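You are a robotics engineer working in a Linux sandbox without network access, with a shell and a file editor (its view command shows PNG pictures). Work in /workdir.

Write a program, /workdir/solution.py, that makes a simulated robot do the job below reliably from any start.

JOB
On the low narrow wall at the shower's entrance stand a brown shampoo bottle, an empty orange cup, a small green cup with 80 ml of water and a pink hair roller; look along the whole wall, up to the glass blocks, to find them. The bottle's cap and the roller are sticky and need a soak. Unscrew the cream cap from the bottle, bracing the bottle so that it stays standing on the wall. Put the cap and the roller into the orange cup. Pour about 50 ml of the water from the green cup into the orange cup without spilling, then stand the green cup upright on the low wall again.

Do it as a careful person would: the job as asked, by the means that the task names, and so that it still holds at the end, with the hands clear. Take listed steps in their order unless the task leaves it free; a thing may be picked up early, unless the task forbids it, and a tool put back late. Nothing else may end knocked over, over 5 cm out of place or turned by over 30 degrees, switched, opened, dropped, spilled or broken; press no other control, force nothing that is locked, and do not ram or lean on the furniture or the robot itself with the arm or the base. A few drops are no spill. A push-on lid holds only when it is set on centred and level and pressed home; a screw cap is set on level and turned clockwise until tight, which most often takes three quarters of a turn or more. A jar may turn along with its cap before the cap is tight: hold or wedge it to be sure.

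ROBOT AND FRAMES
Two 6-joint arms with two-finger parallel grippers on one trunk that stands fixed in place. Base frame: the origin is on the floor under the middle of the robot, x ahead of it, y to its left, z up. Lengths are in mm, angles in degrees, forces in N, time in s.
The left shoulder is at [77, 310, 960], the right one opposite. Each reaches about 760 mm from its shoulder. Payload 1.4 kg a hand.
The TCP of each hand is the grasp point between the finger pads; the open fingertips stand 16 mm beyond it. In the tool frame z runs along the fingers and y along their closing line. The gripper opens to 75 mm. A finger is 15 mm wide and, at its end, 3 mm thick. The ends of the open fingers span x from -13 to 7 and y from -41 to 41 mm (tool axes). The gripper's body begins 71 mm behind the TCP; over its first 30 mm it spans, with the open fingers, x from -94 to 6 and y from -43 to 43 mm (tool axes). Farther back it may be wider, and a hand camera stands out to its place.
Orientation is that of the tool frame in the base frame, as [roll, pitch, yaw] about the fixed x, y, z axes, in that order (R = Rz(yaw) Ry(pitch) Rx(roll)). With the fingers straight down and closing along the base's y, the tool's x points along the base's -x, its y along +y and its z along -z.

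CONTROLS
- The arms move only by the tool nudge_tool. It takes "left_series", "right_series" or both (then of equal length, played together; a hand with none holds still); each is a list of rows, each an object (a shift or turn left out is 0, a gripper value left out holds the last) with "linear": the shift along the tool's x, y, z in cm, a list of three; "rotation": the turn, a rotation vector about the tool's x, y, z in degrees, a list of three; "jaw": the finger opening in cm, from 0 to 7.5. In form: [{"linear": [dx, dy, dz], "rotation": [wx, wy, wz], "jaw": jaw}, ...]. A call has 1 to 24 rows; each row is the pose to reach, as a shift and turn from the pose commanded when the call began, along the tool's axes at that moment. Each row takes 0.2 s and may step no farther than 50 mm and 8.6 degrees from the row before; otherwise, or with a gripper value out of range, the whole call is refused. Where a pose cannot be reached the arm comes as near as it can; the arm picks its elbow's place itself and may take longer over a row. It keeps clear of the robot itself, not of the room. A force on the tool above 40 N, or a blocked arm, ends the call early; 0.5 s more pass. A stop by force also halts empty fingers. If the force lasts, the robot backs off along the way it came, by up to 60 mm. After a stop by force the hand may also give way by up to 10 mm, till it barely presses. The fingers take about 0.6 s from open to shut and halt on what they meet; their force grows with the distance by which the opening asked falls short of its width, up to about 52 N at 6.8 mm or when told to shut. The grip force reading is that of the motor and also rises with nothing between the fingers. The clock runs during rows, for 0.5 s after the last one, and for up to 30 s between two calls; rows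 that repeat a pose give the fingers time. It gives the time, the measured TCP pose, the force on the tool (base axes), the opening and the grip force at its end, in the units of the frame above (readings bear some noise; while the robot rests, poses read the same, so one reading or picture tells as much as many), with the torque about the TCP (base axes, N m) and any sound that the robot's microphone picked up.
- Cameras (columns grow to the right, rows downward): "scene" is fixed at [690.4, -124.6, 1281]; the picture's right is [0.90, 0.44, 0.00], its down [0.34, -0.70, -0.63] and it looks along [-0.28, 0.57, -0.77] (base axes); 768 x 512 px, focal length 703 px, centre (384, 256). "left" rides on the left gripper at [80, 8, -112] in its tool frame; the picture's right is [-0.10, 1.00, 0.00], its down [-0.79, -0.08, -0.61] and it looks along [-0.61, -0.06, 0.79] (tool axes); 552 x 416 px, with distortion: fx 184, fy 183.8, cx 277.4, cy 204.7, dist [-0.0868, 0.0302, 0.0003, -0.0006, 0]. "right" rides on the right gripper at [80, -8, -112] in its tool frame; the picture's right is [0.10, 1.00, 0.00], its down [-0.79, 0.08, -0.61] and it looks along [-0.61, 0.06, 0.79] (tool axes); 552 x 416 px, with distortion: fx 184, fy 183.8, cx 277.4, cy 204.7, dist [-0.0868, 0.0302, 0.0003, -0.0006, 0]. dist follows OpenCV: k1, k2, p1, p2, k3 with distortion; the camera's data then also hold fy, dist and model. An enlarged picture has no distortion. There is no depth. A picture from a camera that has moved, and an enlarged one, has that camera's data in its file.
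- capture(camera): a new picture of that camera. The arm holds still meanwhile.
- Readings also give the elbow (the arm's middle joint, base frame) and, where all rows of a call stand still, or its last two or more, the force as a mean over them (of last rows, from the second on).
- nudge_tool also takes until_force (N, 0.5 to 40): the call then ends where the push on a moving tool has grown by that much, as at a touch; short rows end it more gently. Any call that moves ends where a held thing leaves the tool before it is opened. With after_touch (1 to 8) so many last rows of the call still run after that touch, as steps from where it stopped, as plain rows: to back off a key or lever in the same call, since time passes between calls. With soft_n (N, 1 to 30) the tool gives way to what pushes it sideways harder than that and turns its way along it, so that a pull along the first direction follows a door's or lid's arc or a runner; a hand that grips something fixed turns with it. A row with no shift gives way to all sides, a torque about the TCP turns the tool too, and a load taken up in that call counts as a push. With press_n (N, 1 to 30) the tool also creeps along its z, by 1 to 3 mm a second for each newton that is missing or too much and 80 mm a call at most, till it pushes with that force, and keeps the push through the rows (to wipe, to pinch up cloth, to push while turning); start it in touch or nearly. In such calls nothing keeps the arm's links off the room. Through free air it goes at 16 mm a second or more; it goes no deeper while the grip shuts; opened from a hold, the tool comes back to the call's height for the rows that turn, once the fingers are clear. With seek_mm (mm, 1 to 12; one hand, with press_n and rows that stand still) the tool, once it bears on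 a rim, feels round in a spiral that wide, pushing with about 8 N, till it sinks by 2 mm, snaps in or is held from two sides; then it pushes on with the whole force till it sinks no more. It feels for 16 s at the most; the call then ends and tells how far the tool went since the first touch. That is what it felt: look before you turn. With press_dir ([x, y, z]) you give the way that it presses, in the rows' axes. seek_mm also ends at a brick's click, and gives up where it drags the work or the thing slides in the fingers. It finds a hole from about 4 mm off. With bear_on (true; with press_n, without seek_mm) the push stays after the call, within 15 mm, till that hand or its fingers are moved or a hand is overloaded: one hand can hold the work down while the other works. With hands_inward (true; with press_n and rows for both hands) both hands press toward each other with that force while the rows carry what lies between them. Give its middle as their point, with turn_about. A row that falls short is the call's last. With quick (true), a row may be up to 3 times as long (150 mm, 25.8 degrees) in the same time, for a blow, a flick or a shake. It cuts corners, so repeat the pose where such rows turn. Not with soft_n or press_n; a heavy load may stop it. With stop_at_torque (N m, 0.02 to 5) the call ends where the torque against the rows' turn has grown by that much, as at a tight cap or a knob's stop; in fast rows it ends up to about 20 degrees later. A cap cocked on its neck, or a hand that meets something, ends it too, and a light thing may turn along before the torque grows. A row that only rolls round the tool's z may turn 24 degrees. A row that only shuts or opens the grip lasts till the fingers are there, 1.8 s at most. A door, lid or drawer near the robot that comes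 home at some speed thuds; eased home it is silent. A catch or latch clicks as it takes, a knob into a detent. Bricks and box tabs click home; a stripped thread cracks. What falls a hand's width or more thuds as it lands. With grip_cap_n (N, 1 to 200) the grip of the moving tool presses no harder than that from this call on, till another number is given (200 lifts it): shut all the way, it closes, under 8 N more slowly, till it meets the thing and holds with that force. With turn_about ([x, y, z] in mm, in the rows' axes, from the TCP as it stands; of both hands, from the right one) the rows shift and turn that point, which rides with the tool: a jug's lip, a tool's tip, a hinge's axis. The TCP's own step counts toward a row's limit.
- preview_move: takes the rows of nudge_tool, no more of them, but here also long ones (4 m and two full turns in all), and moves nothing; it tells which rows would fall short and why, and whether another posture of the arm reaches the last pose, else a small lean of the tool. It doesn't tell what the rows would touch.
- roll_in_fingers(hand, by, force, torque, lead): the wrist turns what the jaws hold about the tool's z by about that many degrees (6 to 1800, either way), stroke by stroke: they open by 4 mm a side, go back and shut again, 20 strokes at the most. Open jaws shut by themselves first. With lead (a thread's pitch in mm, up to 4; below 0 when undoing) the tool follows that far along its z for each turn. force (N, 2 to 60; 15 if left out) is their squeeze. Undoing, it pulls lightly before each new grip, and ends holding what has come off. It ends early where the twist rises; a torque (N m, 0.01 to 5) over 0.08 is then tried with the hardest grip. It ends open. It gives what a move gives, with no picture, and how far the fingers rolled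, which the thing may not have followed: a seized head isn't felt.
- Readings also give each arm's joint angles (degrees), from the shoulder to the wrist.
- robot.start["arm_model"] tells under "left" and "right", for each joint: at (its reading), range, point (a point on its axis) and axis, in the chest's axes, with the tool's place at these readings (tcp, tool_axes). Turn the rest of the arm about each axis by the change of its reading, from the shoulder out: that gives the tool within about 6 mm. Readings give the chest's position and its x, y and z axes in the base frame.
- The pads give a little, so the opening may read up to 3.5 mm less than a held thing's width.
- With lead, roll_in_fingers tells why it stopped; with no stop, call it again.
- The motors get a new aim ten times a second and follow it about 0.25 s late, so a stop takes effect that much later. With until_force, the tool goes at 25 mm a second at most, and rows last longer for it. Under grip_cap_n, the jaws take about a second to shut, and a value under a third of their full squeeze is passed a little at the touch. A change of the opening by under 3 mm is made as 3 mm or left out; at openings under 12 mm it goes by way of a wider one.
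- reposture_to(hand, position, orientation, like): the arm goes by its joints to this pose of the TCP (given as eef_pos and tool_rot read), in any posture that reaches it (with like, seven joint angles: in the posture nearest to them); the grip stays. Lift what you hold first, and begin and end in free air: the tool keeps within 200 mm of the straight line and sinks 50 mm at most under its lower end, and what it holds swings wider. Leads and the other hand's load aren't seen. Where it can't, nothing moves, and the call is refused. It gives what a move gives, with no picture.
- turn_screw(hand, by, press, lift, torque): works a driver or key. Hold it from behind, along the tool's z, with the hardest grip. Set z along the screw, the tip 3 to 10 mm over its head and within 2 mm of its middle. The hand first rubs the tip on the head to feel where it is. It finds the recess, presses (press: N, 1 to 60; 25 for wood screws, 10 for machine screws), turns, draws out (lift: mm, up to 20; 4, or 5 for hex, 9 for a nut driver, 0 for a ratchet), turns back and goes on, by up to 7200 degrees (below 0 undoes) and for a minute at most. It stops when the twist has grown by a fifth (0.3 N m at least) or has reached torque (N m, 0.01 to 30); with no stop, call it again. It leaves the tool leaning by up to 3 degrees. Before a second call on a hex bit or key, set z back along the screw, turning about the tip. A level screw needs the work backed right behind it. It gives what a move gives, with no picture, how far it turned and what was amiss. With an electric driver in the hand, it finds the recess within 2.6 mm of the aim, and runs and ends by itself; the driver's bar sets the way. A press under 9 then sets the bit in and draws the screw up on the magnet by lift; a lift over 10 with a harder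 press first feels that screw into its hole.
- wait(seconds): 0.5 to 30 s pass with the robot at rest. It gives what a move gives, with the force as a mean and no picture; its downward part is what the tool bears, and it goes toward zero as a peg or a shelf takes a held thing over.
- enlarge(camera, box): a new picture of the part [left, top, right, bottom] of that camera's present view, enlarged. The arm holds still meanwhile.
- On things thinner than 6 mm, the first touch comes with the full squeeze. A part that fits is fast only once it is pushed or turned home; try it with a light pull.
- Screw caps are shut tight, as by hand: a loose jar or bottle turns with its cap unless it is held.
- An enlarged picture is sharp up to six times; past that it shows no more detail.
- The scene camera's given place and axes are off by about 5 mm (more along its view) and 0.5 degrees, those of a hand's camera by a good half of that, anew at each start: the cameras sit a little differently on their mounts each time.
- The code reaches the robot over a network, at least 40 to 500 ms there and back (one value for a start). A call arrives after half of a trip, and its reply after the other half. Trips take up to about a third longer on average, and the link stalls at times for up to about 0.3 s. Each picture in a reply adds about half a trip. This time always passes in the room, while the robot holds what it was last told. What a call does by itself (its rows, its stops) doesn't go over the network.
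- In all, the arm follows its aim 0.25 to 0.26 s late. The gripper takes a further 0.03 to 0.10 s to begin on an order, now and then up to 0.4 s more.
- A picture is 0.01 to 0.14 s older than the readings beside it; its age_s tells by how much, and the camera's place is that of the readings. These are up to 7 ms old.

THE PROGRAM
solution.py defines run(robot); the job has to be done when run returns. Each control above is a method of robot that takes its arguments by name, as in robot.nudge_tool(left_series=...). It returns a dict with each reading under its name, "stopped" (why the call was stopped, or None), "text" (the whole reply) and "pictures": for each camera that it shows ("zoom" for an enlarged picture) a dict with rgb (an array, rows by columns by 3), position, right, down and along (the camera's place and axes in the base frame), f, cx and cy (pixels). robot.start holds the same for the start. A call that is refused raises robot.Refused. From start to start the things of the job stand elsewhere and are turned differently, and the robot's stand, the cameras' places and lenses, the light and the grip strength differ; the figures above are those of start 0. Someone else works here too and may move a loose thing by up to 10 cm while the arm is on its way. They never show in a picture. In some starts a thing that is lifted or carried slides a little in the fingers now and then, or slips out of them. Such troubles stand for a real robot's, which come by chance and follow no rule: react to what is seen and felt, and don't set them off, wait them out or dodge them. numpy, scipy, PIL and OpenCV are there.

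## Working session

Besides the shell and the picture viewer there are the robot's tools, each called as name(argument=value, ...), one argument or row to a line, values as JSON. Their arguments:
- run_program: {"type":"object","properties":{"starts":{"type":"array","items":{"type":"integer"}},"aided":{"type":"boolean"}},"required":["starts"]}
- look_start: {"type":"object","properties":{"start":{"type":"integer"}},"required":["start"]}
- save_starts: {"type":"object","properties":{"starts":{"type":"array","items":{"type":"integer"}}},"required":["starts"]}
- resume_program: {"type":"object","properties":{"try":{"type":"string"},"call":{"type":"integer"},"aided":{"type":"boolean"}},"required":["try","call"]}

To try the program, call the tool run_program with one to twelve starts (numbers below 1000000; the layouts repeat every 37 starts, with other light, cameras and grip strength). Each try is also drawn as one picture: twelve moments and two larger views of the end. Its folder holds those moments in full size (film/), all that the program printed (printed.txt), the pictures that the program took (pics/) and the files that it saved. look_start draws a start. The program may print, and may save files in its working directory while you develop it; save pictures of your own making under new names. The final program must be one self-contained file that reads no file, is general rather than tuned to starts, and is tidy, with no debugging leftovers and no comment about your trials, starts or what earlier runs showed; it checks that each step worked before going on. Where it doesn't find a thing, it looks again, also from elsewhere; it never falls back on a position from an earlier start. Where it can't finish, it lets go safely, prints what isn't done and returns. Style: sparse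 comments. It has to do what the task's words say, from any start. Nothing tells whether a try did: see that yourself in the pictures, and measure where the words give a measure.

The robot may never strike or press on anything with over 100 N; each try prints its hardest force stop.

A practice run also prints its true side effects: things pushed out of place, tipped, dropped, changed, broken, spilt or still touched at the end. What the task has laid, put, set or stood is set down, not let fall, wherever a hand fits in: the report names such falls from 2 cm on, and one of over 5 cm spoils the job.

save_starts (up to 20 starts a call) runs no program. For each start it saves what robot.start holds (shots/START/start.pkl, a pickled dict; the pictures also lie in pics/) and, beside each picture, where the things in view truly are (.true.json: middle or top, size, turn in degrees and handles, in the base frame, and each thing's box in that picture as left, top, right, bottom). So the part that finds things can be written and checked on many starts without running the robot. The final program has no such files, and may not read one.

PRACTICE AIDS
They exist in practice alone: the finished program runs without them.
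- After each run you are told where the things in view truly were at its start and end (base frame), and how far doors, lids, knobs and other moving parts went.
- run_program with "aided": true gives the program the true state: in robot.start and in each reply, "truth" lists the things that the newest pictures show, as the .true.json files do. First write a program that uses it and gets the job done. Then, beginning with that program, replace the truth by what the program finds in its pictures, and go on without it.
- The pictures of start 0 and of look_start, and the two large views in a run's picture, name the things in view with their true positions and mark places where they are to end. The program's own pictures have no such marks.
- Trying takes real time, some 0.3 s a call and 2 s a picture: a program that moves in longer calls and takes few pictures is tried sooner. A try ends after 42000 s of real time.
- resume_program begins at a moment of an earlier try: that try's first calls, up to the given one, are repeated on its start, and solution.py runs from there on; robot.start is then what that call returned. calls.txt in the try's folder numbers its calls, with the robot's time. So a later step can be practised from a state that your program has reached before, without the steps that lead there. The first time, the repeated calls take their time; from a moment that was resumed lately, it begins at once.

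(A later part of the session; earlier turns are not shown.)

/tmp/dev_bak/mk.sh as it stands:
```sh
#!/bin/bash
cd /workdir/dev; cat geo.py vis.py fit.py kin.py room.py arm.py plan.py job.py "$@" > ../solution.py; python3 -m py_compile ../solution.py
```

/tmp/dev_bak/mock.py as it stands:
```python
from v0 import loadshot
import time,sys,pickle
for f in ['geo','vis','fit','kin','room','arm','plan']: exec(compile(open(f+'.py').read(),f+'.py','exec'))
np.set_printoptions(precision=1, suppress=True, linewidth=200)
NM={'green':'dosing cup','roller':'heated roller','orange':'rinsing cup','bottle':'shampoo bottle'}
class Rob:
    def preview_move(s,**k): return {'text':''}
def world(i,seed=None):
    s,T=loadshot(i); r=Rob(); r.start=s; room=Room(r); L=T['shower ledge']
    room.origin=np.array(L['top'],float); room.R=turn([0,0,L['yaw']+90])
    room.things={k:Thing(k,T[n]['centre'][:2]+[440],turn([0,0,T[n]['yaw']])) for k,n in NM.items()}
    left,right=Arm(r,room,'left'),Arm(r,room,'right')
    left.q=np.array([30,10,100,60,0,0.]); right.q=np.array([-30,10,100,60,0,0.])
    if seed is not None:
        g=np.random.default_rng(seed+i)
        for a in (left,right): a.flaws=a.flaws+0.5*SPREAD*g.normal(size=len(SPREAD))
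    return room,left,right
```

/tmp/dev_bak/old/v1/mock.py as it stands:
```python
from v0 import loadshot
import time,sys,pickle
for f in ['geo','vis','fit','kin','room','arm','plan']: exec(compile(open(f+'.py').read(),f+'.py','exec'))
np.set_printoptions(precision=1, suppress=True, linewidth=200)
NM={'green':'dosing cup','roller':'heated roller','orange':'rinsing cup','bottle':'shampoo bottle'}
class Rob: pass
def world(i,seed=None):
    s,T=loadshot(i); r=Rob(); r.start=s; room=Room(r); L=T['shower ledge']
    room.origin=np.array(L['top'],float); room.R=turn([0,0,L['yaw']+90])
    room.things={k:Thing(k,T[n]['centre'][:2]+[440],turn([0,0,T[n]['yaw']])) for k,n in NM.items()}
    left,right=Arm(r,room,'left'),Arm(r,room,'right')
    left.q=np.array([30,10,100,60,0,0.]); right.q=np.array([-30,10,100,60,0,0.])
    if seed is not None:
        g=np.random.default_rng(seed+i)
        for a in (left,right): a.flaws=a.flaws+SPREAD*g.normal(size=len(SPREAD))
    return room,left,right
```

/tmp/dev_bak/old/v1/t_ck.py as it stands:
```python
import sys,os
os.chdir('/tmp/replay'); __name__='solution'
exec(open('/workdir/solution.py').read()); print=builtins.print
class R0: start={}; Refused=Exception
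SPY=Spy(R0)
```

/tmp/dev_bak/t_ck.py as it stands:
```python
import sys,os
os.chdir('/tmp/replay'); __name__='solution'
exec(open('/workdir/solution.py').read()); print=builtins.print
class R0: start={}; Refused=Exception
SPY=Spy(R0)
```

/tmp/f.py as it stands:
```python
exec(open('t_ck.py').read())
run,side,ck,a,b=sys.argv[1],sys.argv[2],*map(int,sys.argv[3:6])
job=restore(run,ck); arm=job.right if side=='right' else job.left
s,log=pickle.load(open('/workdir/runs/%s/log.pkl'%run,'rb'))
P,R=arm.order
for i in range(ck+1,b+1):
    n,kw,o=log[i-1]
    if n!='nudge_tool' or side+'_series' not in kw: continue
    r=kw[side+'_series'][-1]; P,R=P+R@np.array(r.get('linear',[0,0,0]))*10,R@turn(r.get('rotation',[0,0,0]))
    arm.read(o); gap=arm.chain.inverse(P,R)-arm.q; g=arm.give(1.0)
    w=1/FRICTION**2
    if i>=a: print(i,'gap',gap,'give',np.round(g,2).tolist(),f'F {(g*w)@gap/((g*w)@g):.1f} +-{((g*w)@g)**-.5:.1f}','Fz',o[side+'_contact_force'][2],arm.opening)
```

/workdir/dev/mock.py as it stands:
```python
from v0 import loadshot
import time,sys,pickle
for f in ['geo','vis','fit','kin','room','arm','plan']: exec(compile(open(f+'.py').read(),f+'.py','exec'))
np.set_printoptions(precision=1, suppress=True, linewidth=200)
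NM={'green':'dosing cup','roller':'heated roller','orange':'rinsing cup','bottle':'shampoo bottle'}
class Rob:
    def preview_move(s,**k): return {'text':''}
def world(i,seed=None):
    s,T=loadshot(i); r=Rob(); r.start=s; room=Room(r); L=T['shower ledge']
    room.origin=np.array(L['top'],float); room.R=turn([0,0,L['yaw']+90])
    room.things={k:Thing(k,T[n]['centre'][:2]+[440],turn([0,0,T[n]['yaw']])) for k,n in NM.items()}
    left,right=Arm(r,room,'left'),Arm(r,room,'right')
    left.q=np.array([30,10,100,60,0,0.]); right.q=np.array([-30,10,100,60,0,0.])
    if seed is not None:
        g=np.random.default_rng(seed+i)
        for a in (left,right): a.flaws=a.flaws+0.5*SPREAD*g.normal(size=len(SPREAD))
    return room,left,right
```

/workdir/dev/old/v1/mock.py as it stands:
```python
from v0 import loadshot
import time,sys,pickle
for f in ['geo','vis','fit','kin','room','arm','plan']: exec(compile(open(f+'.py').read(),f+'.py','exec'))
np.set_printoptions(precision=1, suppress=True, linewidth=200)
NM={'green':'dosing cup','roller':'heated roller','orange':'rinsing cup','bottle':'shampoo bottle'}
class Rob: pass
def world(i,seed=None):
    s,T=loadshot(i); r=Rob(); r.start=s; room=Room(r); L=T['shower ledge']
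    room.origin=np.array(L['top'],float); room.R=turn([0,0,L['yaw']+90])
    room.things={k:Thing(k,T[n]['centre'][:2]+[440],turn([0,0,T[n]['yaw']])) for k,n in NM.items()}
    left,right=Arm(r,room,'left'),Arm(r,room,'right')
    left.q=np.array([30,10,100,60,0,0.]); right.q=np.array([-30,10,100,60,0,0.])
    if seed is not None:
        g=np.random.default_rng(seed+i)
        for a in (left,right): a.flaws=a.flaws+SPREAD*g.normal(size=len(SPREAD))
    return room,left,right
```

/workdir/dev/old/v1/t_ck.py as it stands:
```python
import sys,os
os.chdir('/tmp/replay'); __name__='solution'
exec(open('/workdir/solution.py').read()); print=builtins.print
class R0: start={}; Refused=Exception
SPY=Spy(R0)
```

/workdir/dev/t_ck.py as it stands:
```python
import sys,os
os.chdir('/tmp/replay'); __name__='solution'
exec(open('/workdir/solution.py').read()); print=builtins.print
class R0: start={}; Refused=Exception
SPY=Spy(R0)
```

View /tmp/p.png

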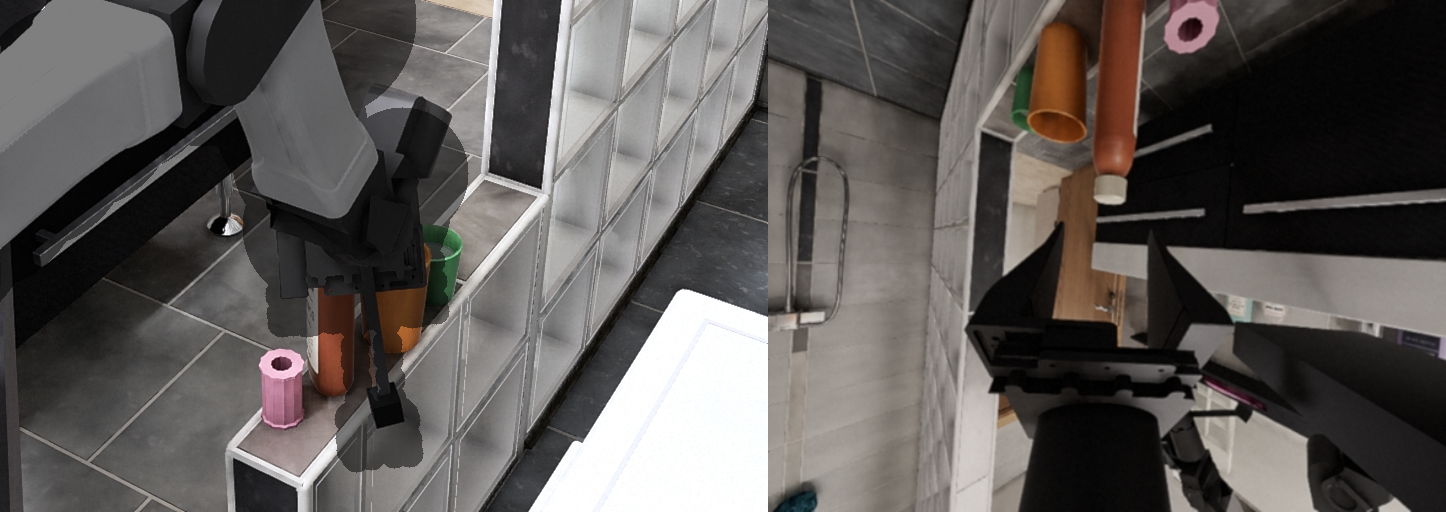

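```bash
cd /workdir/dev && ls && cat mk.sh && diff old/v8/solution.py ../solution.py && echo same; wc -l ../solution.py
```

```text
arm.py
base.py
e1.py
e10.py
e11.py
e12.py
e13.py
e14.py
e15.py
e16.py
e17.py
e18.py
e19.py
e2.py
e20.py
e21.py
e22.py
e3.py
e4.py
e5.py
e6.py
e7.py
e8.py
e9.py
ed.py
exp.txt
fit.py
flex.pkl
geo.py
job.py
kin.py
mk.sh
mock.py
old
ovl.py
pic.py
plan.py
pours.py
replay.py
room.py
self3.pkl
self5.pkl
shapefit.py
sheet.py
spy.py
t1.py
t10.py
t11.py
t12.py
t2.py
t3.py
t33.py
t4.py
t5.py
t6.py
t7.py
t8.py
t9.py
t_108.py
t_222.py
t_all.py
t_arms.py
t_ax.py
t_br.py
t_ck.py
t_dbg.py
t_elb.py
t_ext.py
t_find.py
t_flex.py
t_flex2.py
t_fric.py
t_hand.py
t_held.py
t_held2.py
t_hi.py
t_hs.py
t_k.py
t_lay.py
t_miss.py
t_mock1.py
t_press.py
t_reach.py
t_reach2.py
t_rect.py
t_rel.py
t_rim.py
t_self.py
t_self2.py
t_self3.py
t_self4.py
t_tip.py
t_tip2.py
t_top.py
t_wall.py
t_wall2.py
t_wall3.py
t_wall4.py
t_wall5.py
t_wall6.py
t_wall7.py
t_wall8.py
t_wall9.py
t_water.py
t_water2.py
v0.py
vis.py
#!/bin/bash
cd /workdir/dev
python3 - geo.py vis.py fit.py kin.py room.py arm.py plan.py job.py "$@" <<'P'
import sys
open('../solution.py','w').write('\n\n\n'.join(open(f).read().strip('\n') for f in sys.argv[1:])+'\n')
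P
python3 -m py_compile ../solution.py
same
2081 ../solution.py
```

```bash
cd /workdir/dev && for f in fit room job arm plan vis geo kin; do diff old/v8/$f.py $f.py > /tmp/d_$f.txt; echo "== $f $(wc -l < /tmp/d_$f.txt)"; cat /tmp/d_$f.txt; done
```

```text
== fit 11
94a95,104
> def nothing_new(view, before, things):
>     """Whether a fixed camera sees less of the things' places than it did before, and no change in what it sees."""
>     X = np.vstack([surface(thing) for thing in things])
>     now, then = view.shows(X), before.shows(X)
>     if now.sum() >= then.sum() or not (now & then).any():
>         return False
>     new, old = (sample(v.likeness(SIZES[things[0].name][0]), v.project(X[now & then])) for v in (view, before))
>     return np.abs(new - old).mean() < 0.06
> 
> 
== room 16
8a9,10
> Sighting = collections.namedtuple("Sighting", "p view")
> 
90,91c92,96
<             if known and min(np.linalg.norm(thing.p - p) for p in (known.p, self.sighted.get(name, known.p))) < 4:
<                 self.sighted.setdefault(name, thing.p)
---
>             last = self.sighted.get(name)
>             if known and last and nothing_new(view, last.view, (known, thing)):
>                 continue
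>             if known and min(np.linalg.norm(thing.p - other.p) for other in (known, last or known)) < 4:
>                 self.sighted[name] = Sighting((last or thing).p, view)
93c98
<                 self.things[name], self.sighted[name] = thing, thing.p
---
>                 self.things[name], self.sighted[name] = thing, Sighting(thing.p, view)
== job 0
== arm 0
== plan 0
== vis 0
== geo 0
== kin 0
```

```bash
cd /workdir/dev && cat room.py
```

```text
WALL_HEIGHT = 440.0
WALL_END = 245.0
STANDING = ("orange", "green", "roller", "bottle")

# Boxes in the wall's frame: x along it toward the glass blocks, z up from its top.
FURNITURE = {"wall": ((-255, -40, -500), (WALL_END, 40, 0)), "glass": ((WALL_END, -42, -500), (2000, 42, 2000)),
             "washer": ((-1200, -1200, -500), (-360, -310, 415)), "vanity": ((-1200, 560, -500), (2000, 1200, 430))}

Sighting = collections.namedtuple("Sighting", "p view")


class Room:
    """The low wall, the things that stand on it, and the scene camera that watches them."""

    def __init__(self, robot):
        self.robot, self.arms = robot, []
        self.things, self.sighted = {}, {}
        self.cap_tight, self.roller_top, self.guard = True, np.zeros(3), 10.0
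        self.wall_score = 3.0
        self.origin = self.R = self.eye = self.level = self.box = None

    def spot(self, u, v=0.0, z=0.0):
        return self.origin + np.stack(np.broadcast_arrays(u, v, z), -1) @ self.R.T

    def local(self, X):
        return (X - self.origin) @ self.R

    def along(self, thing):
        return self.local(thing.p)[0]

    def distance(self, X, spare):
        """Distance to what stands in the room; spare names what may come nearer, and by how much."""
        Y = self.local(X)
        gaps = [box_distance(Y, *box) + spare.get(name, 0) for name, box in FURNITURE.items()]
        gaps += [thing.distance(X) + spare.get(name, 0) for name, thing in self.things.items()]
        return functools.reduce(np.minimum, gaps)

    def mask(self, view, arms):
        for arm in arms:
            centres, radii = arm.cloud(arm.q)
            view.cover(centres, radii + 9 + arm.vagueness())
        if self.R is not None and self.local(view.p)[0] > WALL_END:
            view.paint(view.free, self.spot(*grid([WALL_END], [-42, 42], np.arange(0, 1000, 50)).T), 0, 2)

    def scene(self, box=None):
        reply = self.robot.enlarge(camera="scene", box=box) if box else self.robot.capture(camera="scene")
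        view = View(reply["pictures"]["zoom" if box else "scene"])
        view.R = self.level @ view.R
        self.mask(view, self.arms)
        return view

    def locate_wall(self):
        """Find the wall by the things on it and its edges, unless an earlier picture showed it more plainly."""
        view = View(self.robot.capture(camera="scene")["pictures"]["scene"])
        given, heading, found = view.R, room_bearing(view), []
        spots = grid(np.arange(180, 820, 6), np.arange(-500, 700, 6), [WALL_HEIGHT])
        for name in STANDING:
            found += filter(None, [find(view, Thing(name, UP), spots, found)])
        for thing in found:
            for _, points in thing.solids():
                view.paint(view.free, points, 0, 2)
        score, middle, R = find_wall(view, heading, found) if len(found) > 1 else (0, None, None)
        if score > self.wall_score:
            self.wall_score, self.origin, self.R, self.eye, self.level = score, middle, R, view, view.R @ given.T
            self.box = view.frame(self.spot(*grid((-270, 260), (-60, 60), (0, 195)).T))
        return self.R is not None

    def search(self, view, name):
        """Look for a thing all along the wall, wherever no other thing stands."""
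        known = self.things.get(name)
        others = [thing for thing in self.things.values() if thing is not known]
        spots = self.spot(*grid(np.arange(-248, 232, 4), np.arange(-32, 33, 4)).T)
        vacant = lambda X: np.all([np.linalg.norm(X - other.p, axis=-1) > 36 for other in others], 0)
        least = 0.7 if known and not all(arm.parked for arm in self.arms) else 0.5
        thing = find(view, known or Thing(name, UP), spots[vacant(spots)] if others else spots, others, least)
        if thing and known and thing.R[:, 0] @ known.R[:, 0] < 0:
            thing = thing.moved(thing.p, 180)
        return thing if thing and abs(self.local(thing.p)[1]) < 42 and vacant(thing.p) else None

    def survey(self, names):
        """Check the things' places with the scene camera; returns those that are seen."""
        view, seen = self.scene(self.box), set()
        for name in names:
            known, thing = self.things.get(name), None
            if known:
                thing, match = refit(view, known, standing(known, 4), self.things.values(), (4, 3, 2, 2))
            if not (known and sound(match) and match.share > 0.5):
                thing = self.search(view, name)
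            if not thing:
                continue
            seen.add(name)
            last = self.sighted.get(name)
            if known and last and nothing_new(view, last.view, (known, thing)):
                continue
            if known and min(np.linalg.norm(thing.p - other.p) for other in (known, last or known)) < 4:
                self.sighted[name] = Sighting((last or thing).p, view)
            else:
                self.things[name], self.sighted[name] = thing, Sighting(thing.p, view)
        return seen
```

```bash
cd /workdir/dev && sed -n 1,420p job.py
```

```text
PULL, THREAD = 4.0, 3.0
PORTION = 50.0


class Job:
    def __init__(self, robot):
        self.robot, self.room = robot, Room(robot)
        self.arms = self.left, self.right = [Arm(robot, self.room, side) for side in ("left", "right")]
        self.homes, self.full, self.upset, self.missed = {}, None, False, set()

    def other(self, arm):
        return self.right if arm is self.left else self.left

    def highest_first(self):
        return sorted(self.arms, key=lambda arm: -arm.place()[0][2])

    def park(self, arm, beside=None):
        """Take an arm away from the wall, the scene camera's sight of it, and the other arm at the angles beside."""
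        def gaps(q):
            with supposing(self.other(arm), q=self.other(arm).q if beside is None else beside):
                return arm.clearance(q, thin=4)

        if arm.parked and (beside is None or gaps(arm.q) > 30):
            return
        outward = 1 if arm is self.left else -1
        swing, reach, height, pitch, roll = grid(
            np.arange(-50, 41, 15), (170, 220, 270), (880, 950, 1020), (90, 60), (-60, 0, 60)).T
        p = np.c_[arm.chain.base[:2] + reach[:, None] * aim(outward * swing, 0)[:, :2, 2], height]
        goals = arm.solve(p, aim(outward * swing, pitch, roll))
        good = (arm.ease(goals) > 5) & (self.room.local(p)[:, 0] < WALL_END - 60)
        goals, swing = goals[good], swing[good]
        X, radii = arm.cloud(goals, thin=6)
        wall = self.room.spot(*grid(np.arange(-250, 250, 30), [0], (0, 100, 190)).T)
        sight = cKDTree(np.linspace(wall, self.room.eye.p, 30).reshape(-1, 3)).query(X)[0] - radii
        work = box_distance(self.room.local(X), (-330, -110, 0), (WALL_END, 110, 420)) - radii
        gap = np.minimum(arm.clearance(goals, thin=4), gaps(goals))
        arm.travel(goals, 3 * np.minimum(gap, 55) + np.minimum(sight.min(1), 60) + np.minimum(work.min(1), 80)
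                   + np.minimum(swing, 0) - np.abs(goals - arm.q).sum(1) / 20)
        arm.parked = True

    def park_both(self):
        for arm in self.highest_first():
            self.park(arm)

    def view_from_above(self, arm, u, unlike=()):
        """Bring the hand's camera over that part of the wall, in a posture unlike the given ones."""
        self.park(self.other(arm))
        target = self.room.spot(u, 0, 60)
        along, across, height, heading, pitch, roll = grid(
            (-60, 0, 60), (0, 50), (250, 290), (-40, -20, 0, 20, 40), (50, 70, 90), (-50, 0, 50)).T
        R = aim(bearing(target - arm.chain.base) + heading, pitch, roll)
        p = self.room.spot(u + along, across, height)
        goals = arm.solve(p, R)
        sight = unit(target - p - R @ CAMERA)[:, None] @ R @ [-0.2, 0, 0.98]
        good = (arm.ease(goals) > 6) & (sight[:, 0] > 0.85)
        goals, sight = goals[good], sight[good, 0]
        marks = np.minimum(arm.clearance(goals, thin=4) - 2 * arm.vagueness(), 30) + 100 * sight
        for q in unlike:
            marks += np.minimum(np.abs(goals - q).sum(1), 150) / 8
        arm.travel(goals, marks)

    def peer_into(self, name, slant):
        """Close views into a cup from the hands' cameras, that many degrees off its axis."""
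        heading, pitch, height = grid(HEADINGS, np.array([88, 100, 110]) - slant, (260, 300)).T
        eye = self.room.things[name].p + height[:, None] * (UP - np.tan(np.radians(slant)) * aim(heading, 0)[..., 2])
        R = aim(heading, pitch)
        for arm in sorted(self.arms, key=lambda arm: arm.parked):
            goals = arm.solve(eye - R @ CAMERA, R)
            self.park(self.other(arm))
            goals = goals[arm.ease(goals) > 3]
            gaps = arm.clearance(goals, thin=2) if len(goals) else np.zeros(0)
            if (gaps > 12).any():
                arm.travel(goals[gaps > 12], (np.minimum(gaps, 30) - np.abs(goals - arm.q).sum(1) / 8)[gaps > 12])
                yield arm.closeup(surface(self.room.things[name]))

    def get_bearings(self, arm):
        """Let an arm find out how it sits, by looking at the things from a few postures."""
        places = sorted(map(self.room.along, self.room.things.values()),
                        key=lambda u: np.linalg.norm(self.room.spot(u) - arm.chain.base))
        postures = []
        for u in np.resize(np.minimum(places[:2], 60), 4):
            self.view_from_above(arm, u, postures)
            postures.append(arm.q)
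            arm.calibrate()
            matches = arm.look()[1]
            if len(postures) > 1 and sum(map(sound, matches.values())) > 1:
                return
        raise Trouble(f"the {arm.side} hand's camera does not make out the things")

    def survey(self, names):
        """Look with the scene camera. Where someone has moved a thing, its home moves with it."""
        before, seen, moved = dict(self.room.things), self.room.survey(names), []
        for name in sorted(seen & before.keys()):
            old, new = before[name], self.room.things[name]
            distance = np.linalg.norm(new.p - old.p)
            moved += [name] if distance > 8 else []
            if distance > 20 and name in self.homes:
                self.homes[name] = self.homes[name].moved(self.homes[name].p + new.p - old.p,
                                                          bearing(new.R[:, 0]) - bearing(old.R[:, 0]))
        return seen, moved

    def watch(self):
        seen, moved = self.survey(list(self.room.things))
        if moved:
            raise Trouble(f"moved: {', '.join(moved)}")
        return seen

    def look_at(self, arm, name):
        """Look with a hand's camera. A thing that should show and doesn't has to be found anew first."""
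        match = arm.look()[1][name]
        if not sound(match) and match.total > 40 and name not in self.missed and name not in self.watch():
            self.missed.add(name)
            raise Trouble(f"the {name} does not show where it was")

    def look_for(self, arm, names):
        """Look with a hand's camera, also for things that don't show where they were; returns those that are seen."""
        view, matches = arm.look()
        seen = {name for name, match in matches.items() if sound(match)}
        for name in sorted(set(names) - seen):
            thing = self.room.search(view, name)
            if thing:
                self.room.things[name] = thing
                seen.add(name)
        return seen

    def find(self, names):
        """Make sure where things stand: by the scene camera, and failing that by the hands' cameras."""
        self.park_both()
        missing = set(names) - self.survey(names)[0]
        for u, arm in itertools.product((60, -60, 130, -170), self.arms):
            if missing and not arm.held and np.linalg.norm((self.room.spot(u) - arm.chain.base)[:2]) < 650:
                try:
                    self.view_from_above(arm, u)
                except NoWay:
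                    continue
                missing -= self.look_for(arm, missing)
        if missing:
            raise Trouble(f"not found: {', '.join(missing)}")

    def stand_off(self, arm, p, R, height=205):
        """Angles for waiting over a pose, if may be with the whole hand above the tallest thing."""
        goals = arm.solve(p + np.arange(0, 200, 15)[:, None] * UP, np.tile(R, (14, 1, 1)))
        goals = goals[:max(1, np.argmin(np.r_[arm.ease(goals) > 1, False]))]
        lowest = self.room.local(arm.cloud(goals, thin=4)[0])[..., 2].min(1)
        return goals[np.argmax(np.minimum(lowest, height) + 3 * np.minimum(arm.clearance(goals, thin=2), 25))]

    def reach(self, arm, name, offset, R, opening, steepen=0.0):
        """Bring the open fingers round a thing, with their grasp point at that offset from its foot."""
        planned = self.room.things[name].p
        goal = lambda back: backed(self.room.things[name].p + offset, R, back, steepen)
        arm.jaw(opening)
        arm.travel(self.stand_off(arm, *goal(55)))
        self.watch()
        arm.look()
        arm.travel(arm.solve(*goal(55)), pace=18)
        self.watch()
        for back in 55, 25, 0:
            arm.way_out = opening, 55 - back, steepen
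            arm.line(*goal(back), within=1.5 if back else 1)
            self.look_at(arm, name)
            if np.linalg.norm(self.room.things[name].p - planned) > 9:
                raise Trouble(f"the {name} is not where it was")
        arm.line(*goal(0), within=1)
        arm.empty_droop = arm.droop

    def let_go(self, arm, opening):
        arm.held, arm.load = None, 0.0
        arm.jaw(opening)
        arm.droop = np.zeros(6)

    def withdraw(self, arm):
        """Open the fingers and draw them back the way they came."""
        opening, depth, steepen = arm.way_out
        arm.relax()
        self.let_go(arm, opening)
        path = arm.straight(arm.place(), backed(*arm.place(), depth, steepen))
        path = path[:max(2, np.argmin(np.r_[arm.ease(path) > -2, False]))]
        if not arm.allowed(path):
            self.park(self.other(arm))
        arm.way_out = None
        arm.follow(path, 10)

    def pick(self, name, grasp):
        arm, grip, heading, pitch = grasp
        self.park(self.other(arm), arm.solve(self.room.things[name].p + grip.height * UP, aim(heading, pitch)))
        self.reach(arm, name, grip.height * UP, aim(heading, pitch), grip.opening)
        if abs(arm.jaw(0, grip.force) - grip.width + 1) > 5:
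            raise Trouble(f"the fingers did not close on the {name} as they should")
        arm.held, arm.load, arm.width = self.room.things.pop(name).into(*arm.place()), grip.mass, arm.opening
        arm.held.p[1] = 0
        self.room.sighted.pop(name, None)
        arm.rise(HOVER, pace=3, within=1.5)
        arm.look()

    def put_down(self, arm):
        """Note the held thing as standing on the wall right under where it is."""
        thing = arm.held.out_of(*arm.place())
        self.room.things[thing.name] = Thing(thing.name, np.r_[thing.p[:2], WALL_HEIGHT],
                                             turn(bearing(thing.R[:, 0]) * UP), thing.parts)
        arm.held = None
        return thing.name

    def set_down(self, arm, foot, R):
        """Stand the held thing on the wall from just above, and draw the hand back."""
        try:
            for _ in range(2):
                arm.look()
                arm.line(*arm.upright_at(foot + HOVER * UP, R), pace=8, within=1.5)
            arm.line(*arm.upright_at(foot + 2 * UP, R), pace=3, within=1.5)
            arm.line(*arm.upright_at(foot - 2 * UP, R), pace=3)
        except Landed:
            if not arm.over_wall():
                raise
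        name = self.put_down(arm)
        self.withdraw(arm)
        match = arm.look()[1][name]
        if name not in self.room.survey([name]) and not sound(match):
            raise Trouble(f"the {name} does not show where it was set down")

    def stand(self, arm, near, R):
        """Carry the held thing to a free part of the wall and set it down."""
        marks, feet, turns = plan_stand(arm, near, R, arm.way_out[0])
        k = arm.travel(arm.solve(feet + 20 * UP - turns @ arm.held.p, turns), marks, pace=12)
        self.watch()
        self.set_down(arm, feet[k], turns[k])

    def shift(self, shifts):
        for _, grasp, goal, yaw, lift, turn_at in shifts:
            arm = grasp.arm
            self.pick(goal.name, grasp)
            if lift > HOVER:
                arm.rise(lift - HOVER)
            way = (goal.p - arm.held.out_of(*arm.place()).p) * [1, 1, 0]
            arm.sweep(*shift_poses(arm.place(), way, yaw, turn_at), pace=10)
            self.set_down(arm, goal.p, aim(grasp.heading + yaw, grasp.pitch))

    def put_back(self, name):
        if astray(self.room.things[name], self.homes[name]):
            self.shift(plan_return(self.room, self.homes, name))

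    def brace(self, holder, stance):
        bottle = self.room.things["bottle"]
        p, R = brace_pose(bottle, *stance)
        self.park(self.other(holder), holder.solve(p, R))
        self.reach(holder, "bottle", p - bottle.p, R, 62, STEEPEN)
        if not 30 < holder.jaw(0, 30) < 47:
            raise Trouble("the fingers did not close on the bottle's flat sides")
        order = holder.chain.inverse(*holder.order)
        push = next((force for force in (PRESS, 3.5, 2.5) if holder.ease(order + holder.give(force)) > 2.5), 1.5)
        holder.strain(holder.give(push))

    def comes_away(self, turner, holder):
        """Try the cap with a light pull, and if it yields, with as much again."""
        height = lambda: turner.place()[0][2] - holder.place()[0][2]
        low, pull = height(), turner.give(-PULL)
        free_rise = turner.place(turner.q + pull)[0][2] - turner.place()[0][2]
        for pulls, share in (1, 0.25), (2, 0.8):
            turner.strain(pull)
            if height() - low < share * free_rise:
                turner.strain(-pulls * pull)
                return False
        return True

    def unscrew(self, turner, holder):
        """Turn the cap stroke by stroke till it comes away."""
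        sweep, pitch, first = plan_stroke(turner, self.room.things["bottle"], 0.5)
        if sweep < 20:
            raise Trouble("there is no room to turn the cap")
        self.reach(turner, "bottle", CAP_GRIP * UP, aim(first, pitch), 44)
        for turned in range(sweep, 1100, sweep):
            if abs(turner.jaw(0, 40) - 30) > 4:
                raise Trouble("the fingers did not close on the cap")
            self.room.cap_tight, turner.width = False, turner.opening
            cap = Thing("cap", turner.place()[0] - (CAP_GRIP - CAP_FOOT) * UP).into(*turner.place())
            for part in np.array_split(np.arange(sweep // 5), sweep // 55 + 1):
                turner.sweep(*shift_poses(turner.place(), len(part) * THREAD / 72 * UP, 5 * len(part), (0, 1)), pace=20)
            if self.comes_away(turner, holder) and turner.grips():
                turner.held, self.room.things["bottle"].parts = cap, SHAPES["bottle"][:1]
                return
            self.let_go(turner, 42)
            grasp = lambda: self.room.things["bottle"].p + (CAP_GRIP + THREAD * min(turned / 360, 1)) * UP
            turner.sweep(np.tile(grasp(), (13, 1)), aim(first + np.linspace(sweep, 0, 13), pitch), pace=25)
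            turner.look()
            turner.line(grasp(), aim(first, pitch), within=1.2)
        raise Trouble("the cap does not come off")

    def open_bottle(self):
        for enough in 4, 0.3, 0.3, 0.3:
            shifts, holder, stance = plan_opening(self.room, self.homes, enough)
            if not shifts:
                break
            self.shift(shifts)
        else:
            raise Trouble("the bottle does not come to stand where both hands get at it")
        turner = self.other(holder)
        self.brace(holder, stance)
        self.unscrew(turner, holder)
        turner.travel(self.stand_off(turner, *turner.place(), 270), pace=15)
        turner.look()
        self.withdraw(holder)

    def put_in(self, arm, floor):
        """Lower what the hand holds into the orange cup, as deep as the fingers fit, and let it go."""
        self.park(self.other(arm))
        self.watch()
        cup = self.room.things["orange"]
        plans = plan_dip(arm, floor, (0, -5, 5, -10, 10, -20, 20, -30, 30))
        goals = np.array([arm.solve(p + rise * UP, R) for _, p, R, rise in plans]).reshape(-1, 6)
        marks = np.array([plan[0] for plan in plans]) - np.abs(goals - arm.q).sum(1) / 100
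        _, p, R, rise = plans[arm.travel(goals, marks)]
        self.watch()
        for k in 1, 0.5, 0:
            self.look_at(arm, "orange")
            with contextlib.nullcontext() if k else contextlib.suppress(Landed):
                arm.line(p + self.room.things["orange"].p - cup.p + k * rise * UP, R, pace=8, within=1)
        self.let_go(arm, arm.opening + 6)
        arm.way_out = None
        arm.rise(rise)

    def in_cup(self, name):
        for view in self.peer_into("orange", 0):
            if shows_inside(view, self.room.things["orange"], name):
                if name == "roller":
                    self.room.roller_top = roller_top(view, self.room.things["orange"])
                return True
        return False

    def soak(self, name, floor):
        """Get a thing into the orange cup, onto what lies there up to that height, and see that it is in."""
        arm = next((arm for arm in self.arms if arm.held), None)
        if not arm:
            if name not in self.room.things:
                if self.in_cup(name):
                    return
                self.find([name])
            plan = functools.partial(plan_drop, self.room, name, floor)
            shifts, grasp = plan_access(self.room, self.homes, name, plan)
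            self.shift(shifts)
            self.pick(name, grasp)
            arm = grasp.arm
        self.put_in(arm, floor)
        if not self.in_cup(name):
            raise Trouble(f"the {name} does not show in the orange cup")

    def soak_cap(self):
        if len(self.room.things["bottle"].parts) > 1:
            self.open_bottle()
        self.soak("cap", 2)

    def soak_roller(self):
        self.put_back("bottle")
        self.soak("roller", 33)

    def measure(self):
        """Millilitres in the green cup."""
        self.find(["green", "orange"])
        from_afar = self.room.scene(self.room.eye.frame(surface(self.room.things["green"])))
        for view in itertools.chain([from_afar], self.peer_into("green", 28)):
            known = self.room.things["green"]
            cup, match = refit(view, known, standing(known, 10), self.room.things.values(), (8, 5, 3, 2, 1, 1))
            level = sound(match) and waterline(view, cup)
            if level:
                return water(level)
        raise Trouble("the water in the green cup does not show")

    def tip(self, volume, keep):
        """Pour from the green cup, which holds that volume, all but what it is to keep, and stand it down again."""
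        first, last = tilt_to_keep(volume) - 11, tilt_to_keep(keep)
        shifts, (grasp, heading, way) = plan_access(self.room, self.homes, "green",
                                                    functools.partial(plan_pour, self.room, last))
        self.shift(shifts)
        arm, place = grasp.arm, self.room.things["green"].p
        self.pick("green", grasp)

        def poses(tilts):
            R = arm.upright_at(place, aim(heading, grasp.pitch))[1]
            return pour_poses(arm.held, self.room, R, aim(heading + way, 0)[:, 2], np.array(tilts))

        arm.travel(arm.solve(*poses([0]))[0], pace=12)
        self.watch()
        self.look_at(arm, "orange")
        arm.sweep(*poses(np.linspace(0, first, 12)), pace=10)
        self.watch()
        for _ in range(4):
            self.look_at(arm, "orange")
            p, R = (part[0] for part in poses([first]))
            settled = sound(arm.held_match) and np.linalg.norm(p - arm.place()[0]) < 4
            arm.line(p, R, within=1)
            if settled:
                break
        else:
            raise Trouble("it does not show how the green cup lies in the fingers")
        path = arm.solve(*poses(pour_tilts(first, last)))
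        if not arm.allowed(path):
            raise Trouble("the hand can't tip the green cup far enough")
        arm.send(path)
        arm.sweep(*poses(np.linspace(first, 0, 12)), pace=10)
        arm.look()
        self.stand(arm, place, aim(grasp.heading, grasp.pitch))

    def pour(self):
        for _ in range(3):
            volume = self.measure()
            self.full = self.full or volume
            if self.full - volume > PORTION - 6:
                return
            self.tip(volume, self.full - PORTION)
        raise Trouble("too little water has gone into the orange cup")

    def start(self):
        if self.room.R is None and not self.room.locate_wall():
            for arm in self.arms:
                arm.rise(60)
            raise Trouble("the wall is not in sight")
        self.room.survey(STANDING)
        for arm in self.right, self.left:
            arm.calibrate()
            arm.look()
            self.park(arm)
        self.room.things, self.room.sighted = {}, {}
```

```bash
cd /workdir/dev && sed -n 420,560p job.py; cat fit.py
```

```text
        self.room.things, self.room.sighted = {}, {}
        self.room.locate_wall()
        self.find(STANDING)
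        for arm in self.right, self.left:
            self.get_bearings(arm)
        self.homes = {name: self.room.things[name] for name in ("bottle", "orange")}

    def tidy(self):
        self.empty_hands()
        for name in self.homes:
            self.put_back(name)
        self.find([*self.homes, "green"])
        if any(astray(self.room.things[name], home) for name, home in self.homes.items()):
            raise Trouble("the bottle or the orange cup is out of its place")

    def empty_hands(self, keep=None):
        for arm in self.highest_first():
            if arm.held and not arm.grips():
                if arm.over_wall():
                    self.put_down(arm)
                else:
                    self.let_go(arm, 60)
                    arm.way_out = None
            if arm.way_out and not arm.held:
                self.withdraw(arm)
        for arm in self.arms:
            if arm.held and arm.held.name != keep:
                p, R = arm.place()
                foot, level = np.r_[arm.held.out_of(p, R).p[:2], WALL_HEIGHT], arm.upright_at(p, R)[1]
                if arm.over_wall():
                    self.set_down(arm, foot, level)
                else:
                    arm.line(p + 30 * UP * (np.linalg.norm(turn_of(level @ R.T)) > 10), level, pace=20)
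                    self.look_for(arm, self.missed & self.room.things.keys())
                    self.stand(arm, foot, level)

    def recover(self):
        """Get the hands off the things, empty but for the cap, and see where everything stands now."""
        reply = self.robot.wait(seconds=1)
        for arm in self.arms:
            arm.read(reply)
        if self.homes:
            self.survey(list(self.room.things))
            self.empty_hands(keep="cap")
            self.find(sorted({*self.room.things, *self.homes, "green"}))
        self.upset = False

    def attempt(self, step):
        """Do a step; after a mishap put things right and try again. Returns whether it worked."""
        for _ in range(6):
            try:
                if self.upset:
                    self.recover()
                step()
                self.missed.clear()
                return True
            except Exception as trouble:
                self.upset = True
                print(f"{type(trouble).__name__}: {trouble}")
        return False

    def leave(self):
        """Take the hands away, whatever has become of the job."""
        if self.room.R is not None:
            self.empty_hands()
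            self.park_both()


def run(robot):
    job = Job(robot)
    steps = {"find the things": job.start,
             "unscrew the cap and put it into the orange cup": job.soak_cap,
             "put the roller into the orange cup": job.soak_roller,
             "pour the water and stand the green cup down": job.pour}
    undone = list(itertools.dropwhile(lambda name: job.attempt(steps[name]), steps))
    if job.homes and not job.attempt(job.tidy):
        undone.append("put the bottle and the orange cup back")
    job.homes.clear()
    if not job.attempt(job.leave):
        undone.append("take the hands away")
    print("Not done: " + "; ".join(undone) if undone else "Done.")
Match = collections.namedtuple("Match", "share hits total")


def fit(view, things, leeway, others=(), camera=None, reaches=(8, 5, 3, 2, 2)):
    """Move the things, and the camera if its covariance is given, till the outlines lie on the edges.

    leeway holds for each thing how far it may shift (mm) and turn (degrees).
    Returns for each thing how much of its outline matches, and the camera's remaining covariance.
    """
    size = 6 * len(things) + 6
    prior = np.diag(np.r_[np.full(6, 1e8), 1 / np.maximum(np.ravel(leeway), 1e-4) ** 2])
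    if camera is not None:
        prior[:6, :6] = np.linalg.inv(camera)
    moved = np.zeros(size)
    for reach in reaches:
        H, g, matches = prior.copy(), -prior @ moved, []
        for i, thing in enumerate(things):
            hits = total = 0
            scale = view.f / np.linalg.norm(thing.p + 40 * UP - view.p)
            for colour, X, normals in view.outline(thing, [*things, *others]):
                offset, found = view.edges(colour, X, normals, max(reach, reach * scale))
                d = (X - view.p) @ view.R
                slope = np.c_[normals, -(normals * d[:, :2]).sum(1) / d[:, 2]] * view.f / d[:, 2:] @ view.R.T
                J = np.zeros((len(X), size))
                J[:, :6] = -np.c_[slope, np.radians(np.cross(X - view.p, slope))]
                J[:, 6 * i + 6:6 * i + 12] = np.c_[slope, np.radians(np.cross(X - thing.p, slope))]
                noise = 0.35 + 0.3 * scale
                w = found / (1 + (offset / (noise * reach / 1.5)) ** 2) / noise ** 2 / 3
                H += J.T @ (J * w[:, None])
                g += J.T @ (w * offset)
                hits, total = hits + int(np.sum(found & (np.abs(offset) < 2 * noise))), total + len(X)
            matches.append(Match(hits / max(total, 1), hits, total))
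        step = np.linalg.solve(H, g)
        moved += step
        for body, change in zip([view, *things], step.reshape(-1, 6)):
            body.p, body.R = body.p + change[:3], turn(change[3:]) @ body.R
    return matches, np.linalg.inv(H)[:6, :6]


def sound(match):
    return match.share > 0.55 and match.hits >= 18 or match.share > 0.36 and match.hits >= 26


def refit(view, thing, leeway, others=(), reaches=(8, 5, 3, 2, 2), rim=False):
    """A fitted copy of a thing, and its match. Against the light the green cup shows only as a dark shape."""
    rim = rim and thing.name == "green" and (view.p - thing.p) @ thing.R[:, 2] > 85
    fitted = Thing(thing.name, thing.p, thing.R, thing.parts + (GREEN_RIM if rim else []))
    (match,), _ = fit(view, [fitted], [leeway], others, reaches=reaches)
    if thing.name == "green" and not sound(match):
        shape = Thing(thing.name, thing.p, thing.R, [("dark", points) for _, points in thing.parts])
        (shape_match,), _ = fit(view, [shape], [leeway], others, reaches=reaches)
        if shape_match.share > 0.6:
            fitted, match = shape, shape_match
    return Thing(thing.name, fitted.p, fitted.R, thing.parts), match


def standing(thing, shift):
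    return [shift, shift, 0, 0, 0, 3 * shift * (thing.name == "bottle")]


def resemblance(view, name, spots):
    """How much the picture looks like that thing standing at each of the spots."""
    colour, narrow, wide, height = SIZES[name]
    side = unit(np.cross(UP, spots - view.p))[:, None]
    rise = np.array([0.05, 0.25, 0.5, 0.85, 0.93])[:, None] * height * UP
    like = view.likeness(colour)
    seen = lambda across: sample(like, view.project(spots[:, None] + rise + across * side))
    inside = sum(seen(k * narrow) for k in (-0.85, -0.4, 0.4, 0.85)) / 4
    if name == "bottle":
        inside[:, 1:3] = inside[:, [0, 3]]
    score = (inside - 0.4 * (seen(wide + 7) + seen(-wide - 7))).mean(1)
    if name == "bottle":
        score += 0.2 * sample(view.likeness("cream"), view.project(spots + 178 * UP)) * (inside.mean(1) > 0.1)
    return score


def find(view, model, spots, others, least=0.5):
    """The best match for a thing among the spots, or None if it has no more than that share of its outline."""
    score = resemblance(view, model.name, spots)
    best, best_share = None, least
    for _ in range(4):
        k = score.argmax()
        if score[k] < 0.12 or best_share > 0.8:
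            break
        score[np.linalg.norm(spots - spots[k], axis=1) < 25] = 0
        for yaw in range(-60, 91, 30) if model.name == "bottle" else [0]:
            thing = model.copy()
            thing.p, thing.R = spots[k].copy(), turn(yaw * UP) @ thing.R
            (match,), _ = fit(view, [thing], [standing(thing, 20)], others, reaches=(12, 8, 5, 3, 2, 2))
            if sound(match) and match.share > best_share:
                best, best_share = thing, match.share
    return best


def nothing_new(view, before, things):
    """Whether a fixed camera sees less of the things' places than it did before, and no change in what it sees."""
    X = np.vstack([surface(thing) for thing in things])
    now, then = view.shows(X), before.shows(X)
    if now.sum() >= then.sum() or not (now & then).any():
        return False
    new, old = (sample(v.likeness(SIZES[things[0].name][0]), v.project(X[now & then])) for v in (view, before))
    return np.abs(new - old).mean() < 0.06


def waterline(view, cup):
    """The height at which the grey water meets the green cup's far side, or None."""
    heights = np.arange(3, 58, 0.25)
    away = aim(bearing(cup.p - view.p) + np.arange(-20, 21, 5), 0)[..., 2]
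    X = cup.p + heights[:, None, None] * UP + (23.3 + 0.09 * heights)[:, None, None] * away
    at_rim = X + (view.p - X) * (cup.p[2] + 60 - X[..., 2:]) / (view.p[2] - X[..., 2:])
    open_to_view = np.linalg.norm((at_rim - cup.p)[..., :2], axis=-1).max(1) < 26
    heights, X = heights[open_to_view], X[open_to_view]
    saturation = np.median(sample(view.hsv[..., 1], view.project(X)), axis=1)
    rise = saturation[8:] - saturation[:-8]
    k = rise.argmax()
    if rise[k] < 0.15 or not view.shows(X[k:k + 9]).all():
        return None
    return np.interp((saturation[k] + saturation[k + 8]) / 2, np.sort(saturation[k:k + 9]), heights[k:k + 9])


def shows_inside(view, cup, name):
    """Whether the roller, or the cap as a pale patch on the floor, shows in the orange cup from right above."""
    disc = grid(np.arange(-24, 25), np.arange(-24, 25), [24])
    q = view.project(cup.p + disc[np.hypot(*disc[:, :2].T) < 24])
    _, saturation, value = sample(view.hsv, q).T
    like = sample(view.likeness("pink"), q) if name == "roller" else (saturation < 0.52) & (value > 30)
    return like.mean() > 0.15


def roller_top(view, cup):
    """How far off the orange cup's axis the roller's upper end shows from right above: a bright ring round a hole."""
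    spots = grid(np.arange(-36, 37), np.arange(-36, 37), [0])
    radius = np.hypot(*spots[:, :2].T).reshape(73, 73)
    bright = sample(view.likeness("pink") * view.hsv[..., 2], view.project(cup.p + 90 * UP + spots)).reshape(73, 73)
    score = cv2.filter2D(bright, -1, (radius < 18) - 2.0 * (radius < 8))
    return spots[np.where(radius < 15, score, -1).argmax()]


def room_bearing(view):
    """The bearing of the room's walls; the view's camera is levelled by them."""
    given = view.R

    def support(guess):
        view.R = given
        return np.trace(view.align(turn(guess * UP), (2, 1, 0.5)))

    guess = max(range(0, 90, 5), key=support)
    view.R = given
    view.align(turn(guess * UP), (2, 1, 0.6, 0.4, 0.3))
    swing = turn_of(view.R @ given.T)[2]
    view.R = turn(-swing * UP) @ view.R
    return guess - swing


def wall_scores(view, R, middles):
    """How plainly the wall shows at each of the middles: two dark tiles in a white frame, and glass toward R's x."""
    shade = np.where(view.free < 1, np.nan, np.log(view.rgb.min(2) + 10))
    eye = (view.p - middles.mean(0)) @ R
    (x, y, z), near = np.eye(3), np.sign(eye[1])

    def line(start, end, brighter=None, width=2, count=12):
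        X = middles[:, None] + np.linspace(start, end, count) @ R.T
        side = width * unit(np.cross(R @ np.subtract(end, start), X.mean((0, 1)) - view.p))
        a, b, c = (sample(shade, view.project(X + k * side), cv2.BORDER_REPLICATE) for k in (-1, 0, 1))
        contrast = 6 * (b - np.maximum(a, c)) if brighter is None else 4 * (c - a) * np.sign(side @ R @ brighter)
        return np.nan_to_num(np.tanh(contrast)).mean(1)

    along = lambda v, height, way: line((-245, v * near, height), (235, v * near, height), way, count=30)
    across = lambda u, *look: line((u, -27, 0), (u, 27, 0), *look)
    return (3 * along(33, 0, near * y) + 3 * along(-33, 0, -near * y) + along(40, -10, z)
            + sum(across(u, way * x) for u, way in ((-256, 1), (-249, -1), (53, 1), (59, -1), (235, 1)))
            + across(-252, None, 8) + across(56, None, 6) + line((-250, 40 * near, -15), (-250, 40 * near, -200), -x)
            + (eye[0] < 200) * line((243, -33 * near, 15), (243, -33 * near, 250), -near * y))


def find_wall(view, heading, things):
    """Score, middle and axes of the wall's top that the things stand on; its y axis points to the robot's side."""
    choices = [(0, None, None)]
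    for quarter in range(4):
        R = turn((heading + 90 * quarter) * UP)
        feet = np.array([thing.p for thing in things]) @ R
        low, high = feet.max(0) - [228, 40, 0], feet.min(0) + [242, 40, 0]
        middles = grid(np.arange(low[0], high[0], 1.5), np.arange(low[1], high[1], 1.5), feet[:1, 2]) @ R.T
        if len(middles) and feet[0, 1] < 0:
            scores = wall_scores(view, R, middles)
            choices.append((scores.max(), middles[scores.argmax()], R))
    return max(choices, key=lambda choice: choice[0])
```

```bash
cd /workdir/dev && cat t_222.py; cat pours.py; ls /workdir /workdir/tries 2>/dev/null | tail -30
```

```text
from mock import *
import glob,json
d='/workdir/runs/060_start222/pics/'
def pic(f):
    j=json.load(open(d+f+'.json')); j['rgb']=cv2.imread(d+f+'.png')[...,::-1]; return j
s,T=loadshot(0)
class Rb:
    start=s; cur=None
    def capture(s,camera): return {'pictures':{'scene':pic(sorted(f[len(d):-4] for f in glob.glob(d+'*scene.png'))[-1])}}
    def enlarge(s,**k): return {'pictures':{'zoom':pic(s.cur)}}
r=Rb(); room=Room(r); room.locate_wall(); r.cur='277_zoom'; room.survey(STANDING)
arm=Arm(r,room,'right'); v=View(s['pictures']['right']); p,R=arm.chain.forward(arm.q)[:2]; off,ax=(v.p-p)@R,R.T@v.R
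def at(f):
    v=View(pic(f)); R=v.R@ax.T; return arm.chain.inverse(v.p-R@off,R)
import mock
B=lambda:(room.local(room.things['bottle'].p)[:2],round(bearing(room.things['bottle'].R[:,0])))
print(B())
for f in '267_zoom','283_zoom','300_zoom','267_zoom':
    arm.q=at(f); r.cur=f; keep=dict(room.things); m=arm.look()[1]; print(f,arm.q,{k:(round(x.share,2),x.hits) for k,x in m.items()},B())
base=dict(room.things); bs=dict(room.sighted); nn=mock.nothing_new
for on in 0,1:
  mock.nothing_new=nn if on else (lambda *a:False)
  for f,g in ('267_zoom','270_zoom'),('283_zoom','286_zoom'):
    for h in 60,75,90,105,120:
        room.things,room.sighted=dict(base),dict(bs); p,R=arm.place(at(f)); arm.q=arm.solve(p-h*UP,R); r.cur=g
        seen=room.survey(STANDING); print(on,g,h,'bottle' in seen,*B(),end=' | ')
        if h==90:
            v=room.scene(room.box); im=v.raw[...,::-1].copy(); im[v.near<9e3]//=2; cv2.imwrite('/tmp/p.png',np.hstack([im,cv2.resize(cv2.imread(d+f+'.png'),(678,512))]))
    print()
import sys,glob,json
for f in ['geo','vis','fit','kin','room','arm','plan']: exec(compile(open(f+'.py').read(),f+'.py','exec'))
def load(f):
    j=json.load(open(f[:-3]+'json')); j['rgb']=cv2.imread(f)[...,::-1]; return View(j)
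rows=[]
for d in sorted(glob.glob(f'/workdir/runs/{sys.argv[1]}_*')):
    eye=np.array(json.load(open(d+'/pics/000_scene.json'))['position']); out=[]; ims=[]
    for f in sorted(glob.glob(d+'/pics/*zoom.png')):
        j=json.load(open(f[:-3]+'json'))
        if np.linalg.norm(j['position']-eye)<1 and j['f']>3500:
            v=load(f); h,w=v.free.shape; r=v.R@v.rays(np.array([[w/2,h/2]]))[0]; p=v.p+r*(470-v.p[2])/r[2]-30*UP
            c=Thing('green',p); c,m=refit(v,c,standing(c,10),(),(12,8,5,3,2,1,1)); l=waterline(v,c)
            out.append(round(water(l),1) if l else None); ims.append(cv2.resize(cv2.imread(f)[:,w//2-h//2:w//2+h//2],(180,180)))
    print(d[-12:],out,len(out)>1 and out[0] and out[-1] and round(out[0]-out[-1],1))
    if ims: rows.append(np.vstack([ims[0],ims[-1]]))
cv2.imwrite('/tmp/p.png',np.hstack(rows))
ends=[cv2.resize(cv2.imread(f)[600:,20:620],(450,300)) for f in sorted(glob.glob(f'/workdir/runs/{sys.argv[1]}_*/film.png'))]
ends+=[0*ends[0]]*(-len(ends)%4)
cv2.imwrite('/tmp/q.png',np.vstack([np.hstack(ends[i:i+4]) for i in range(0,len(ends),4)]))
/workdir:
__pycache__
ana.py
dev
mont.py
pics
runs
shots
solution.py
start0
```

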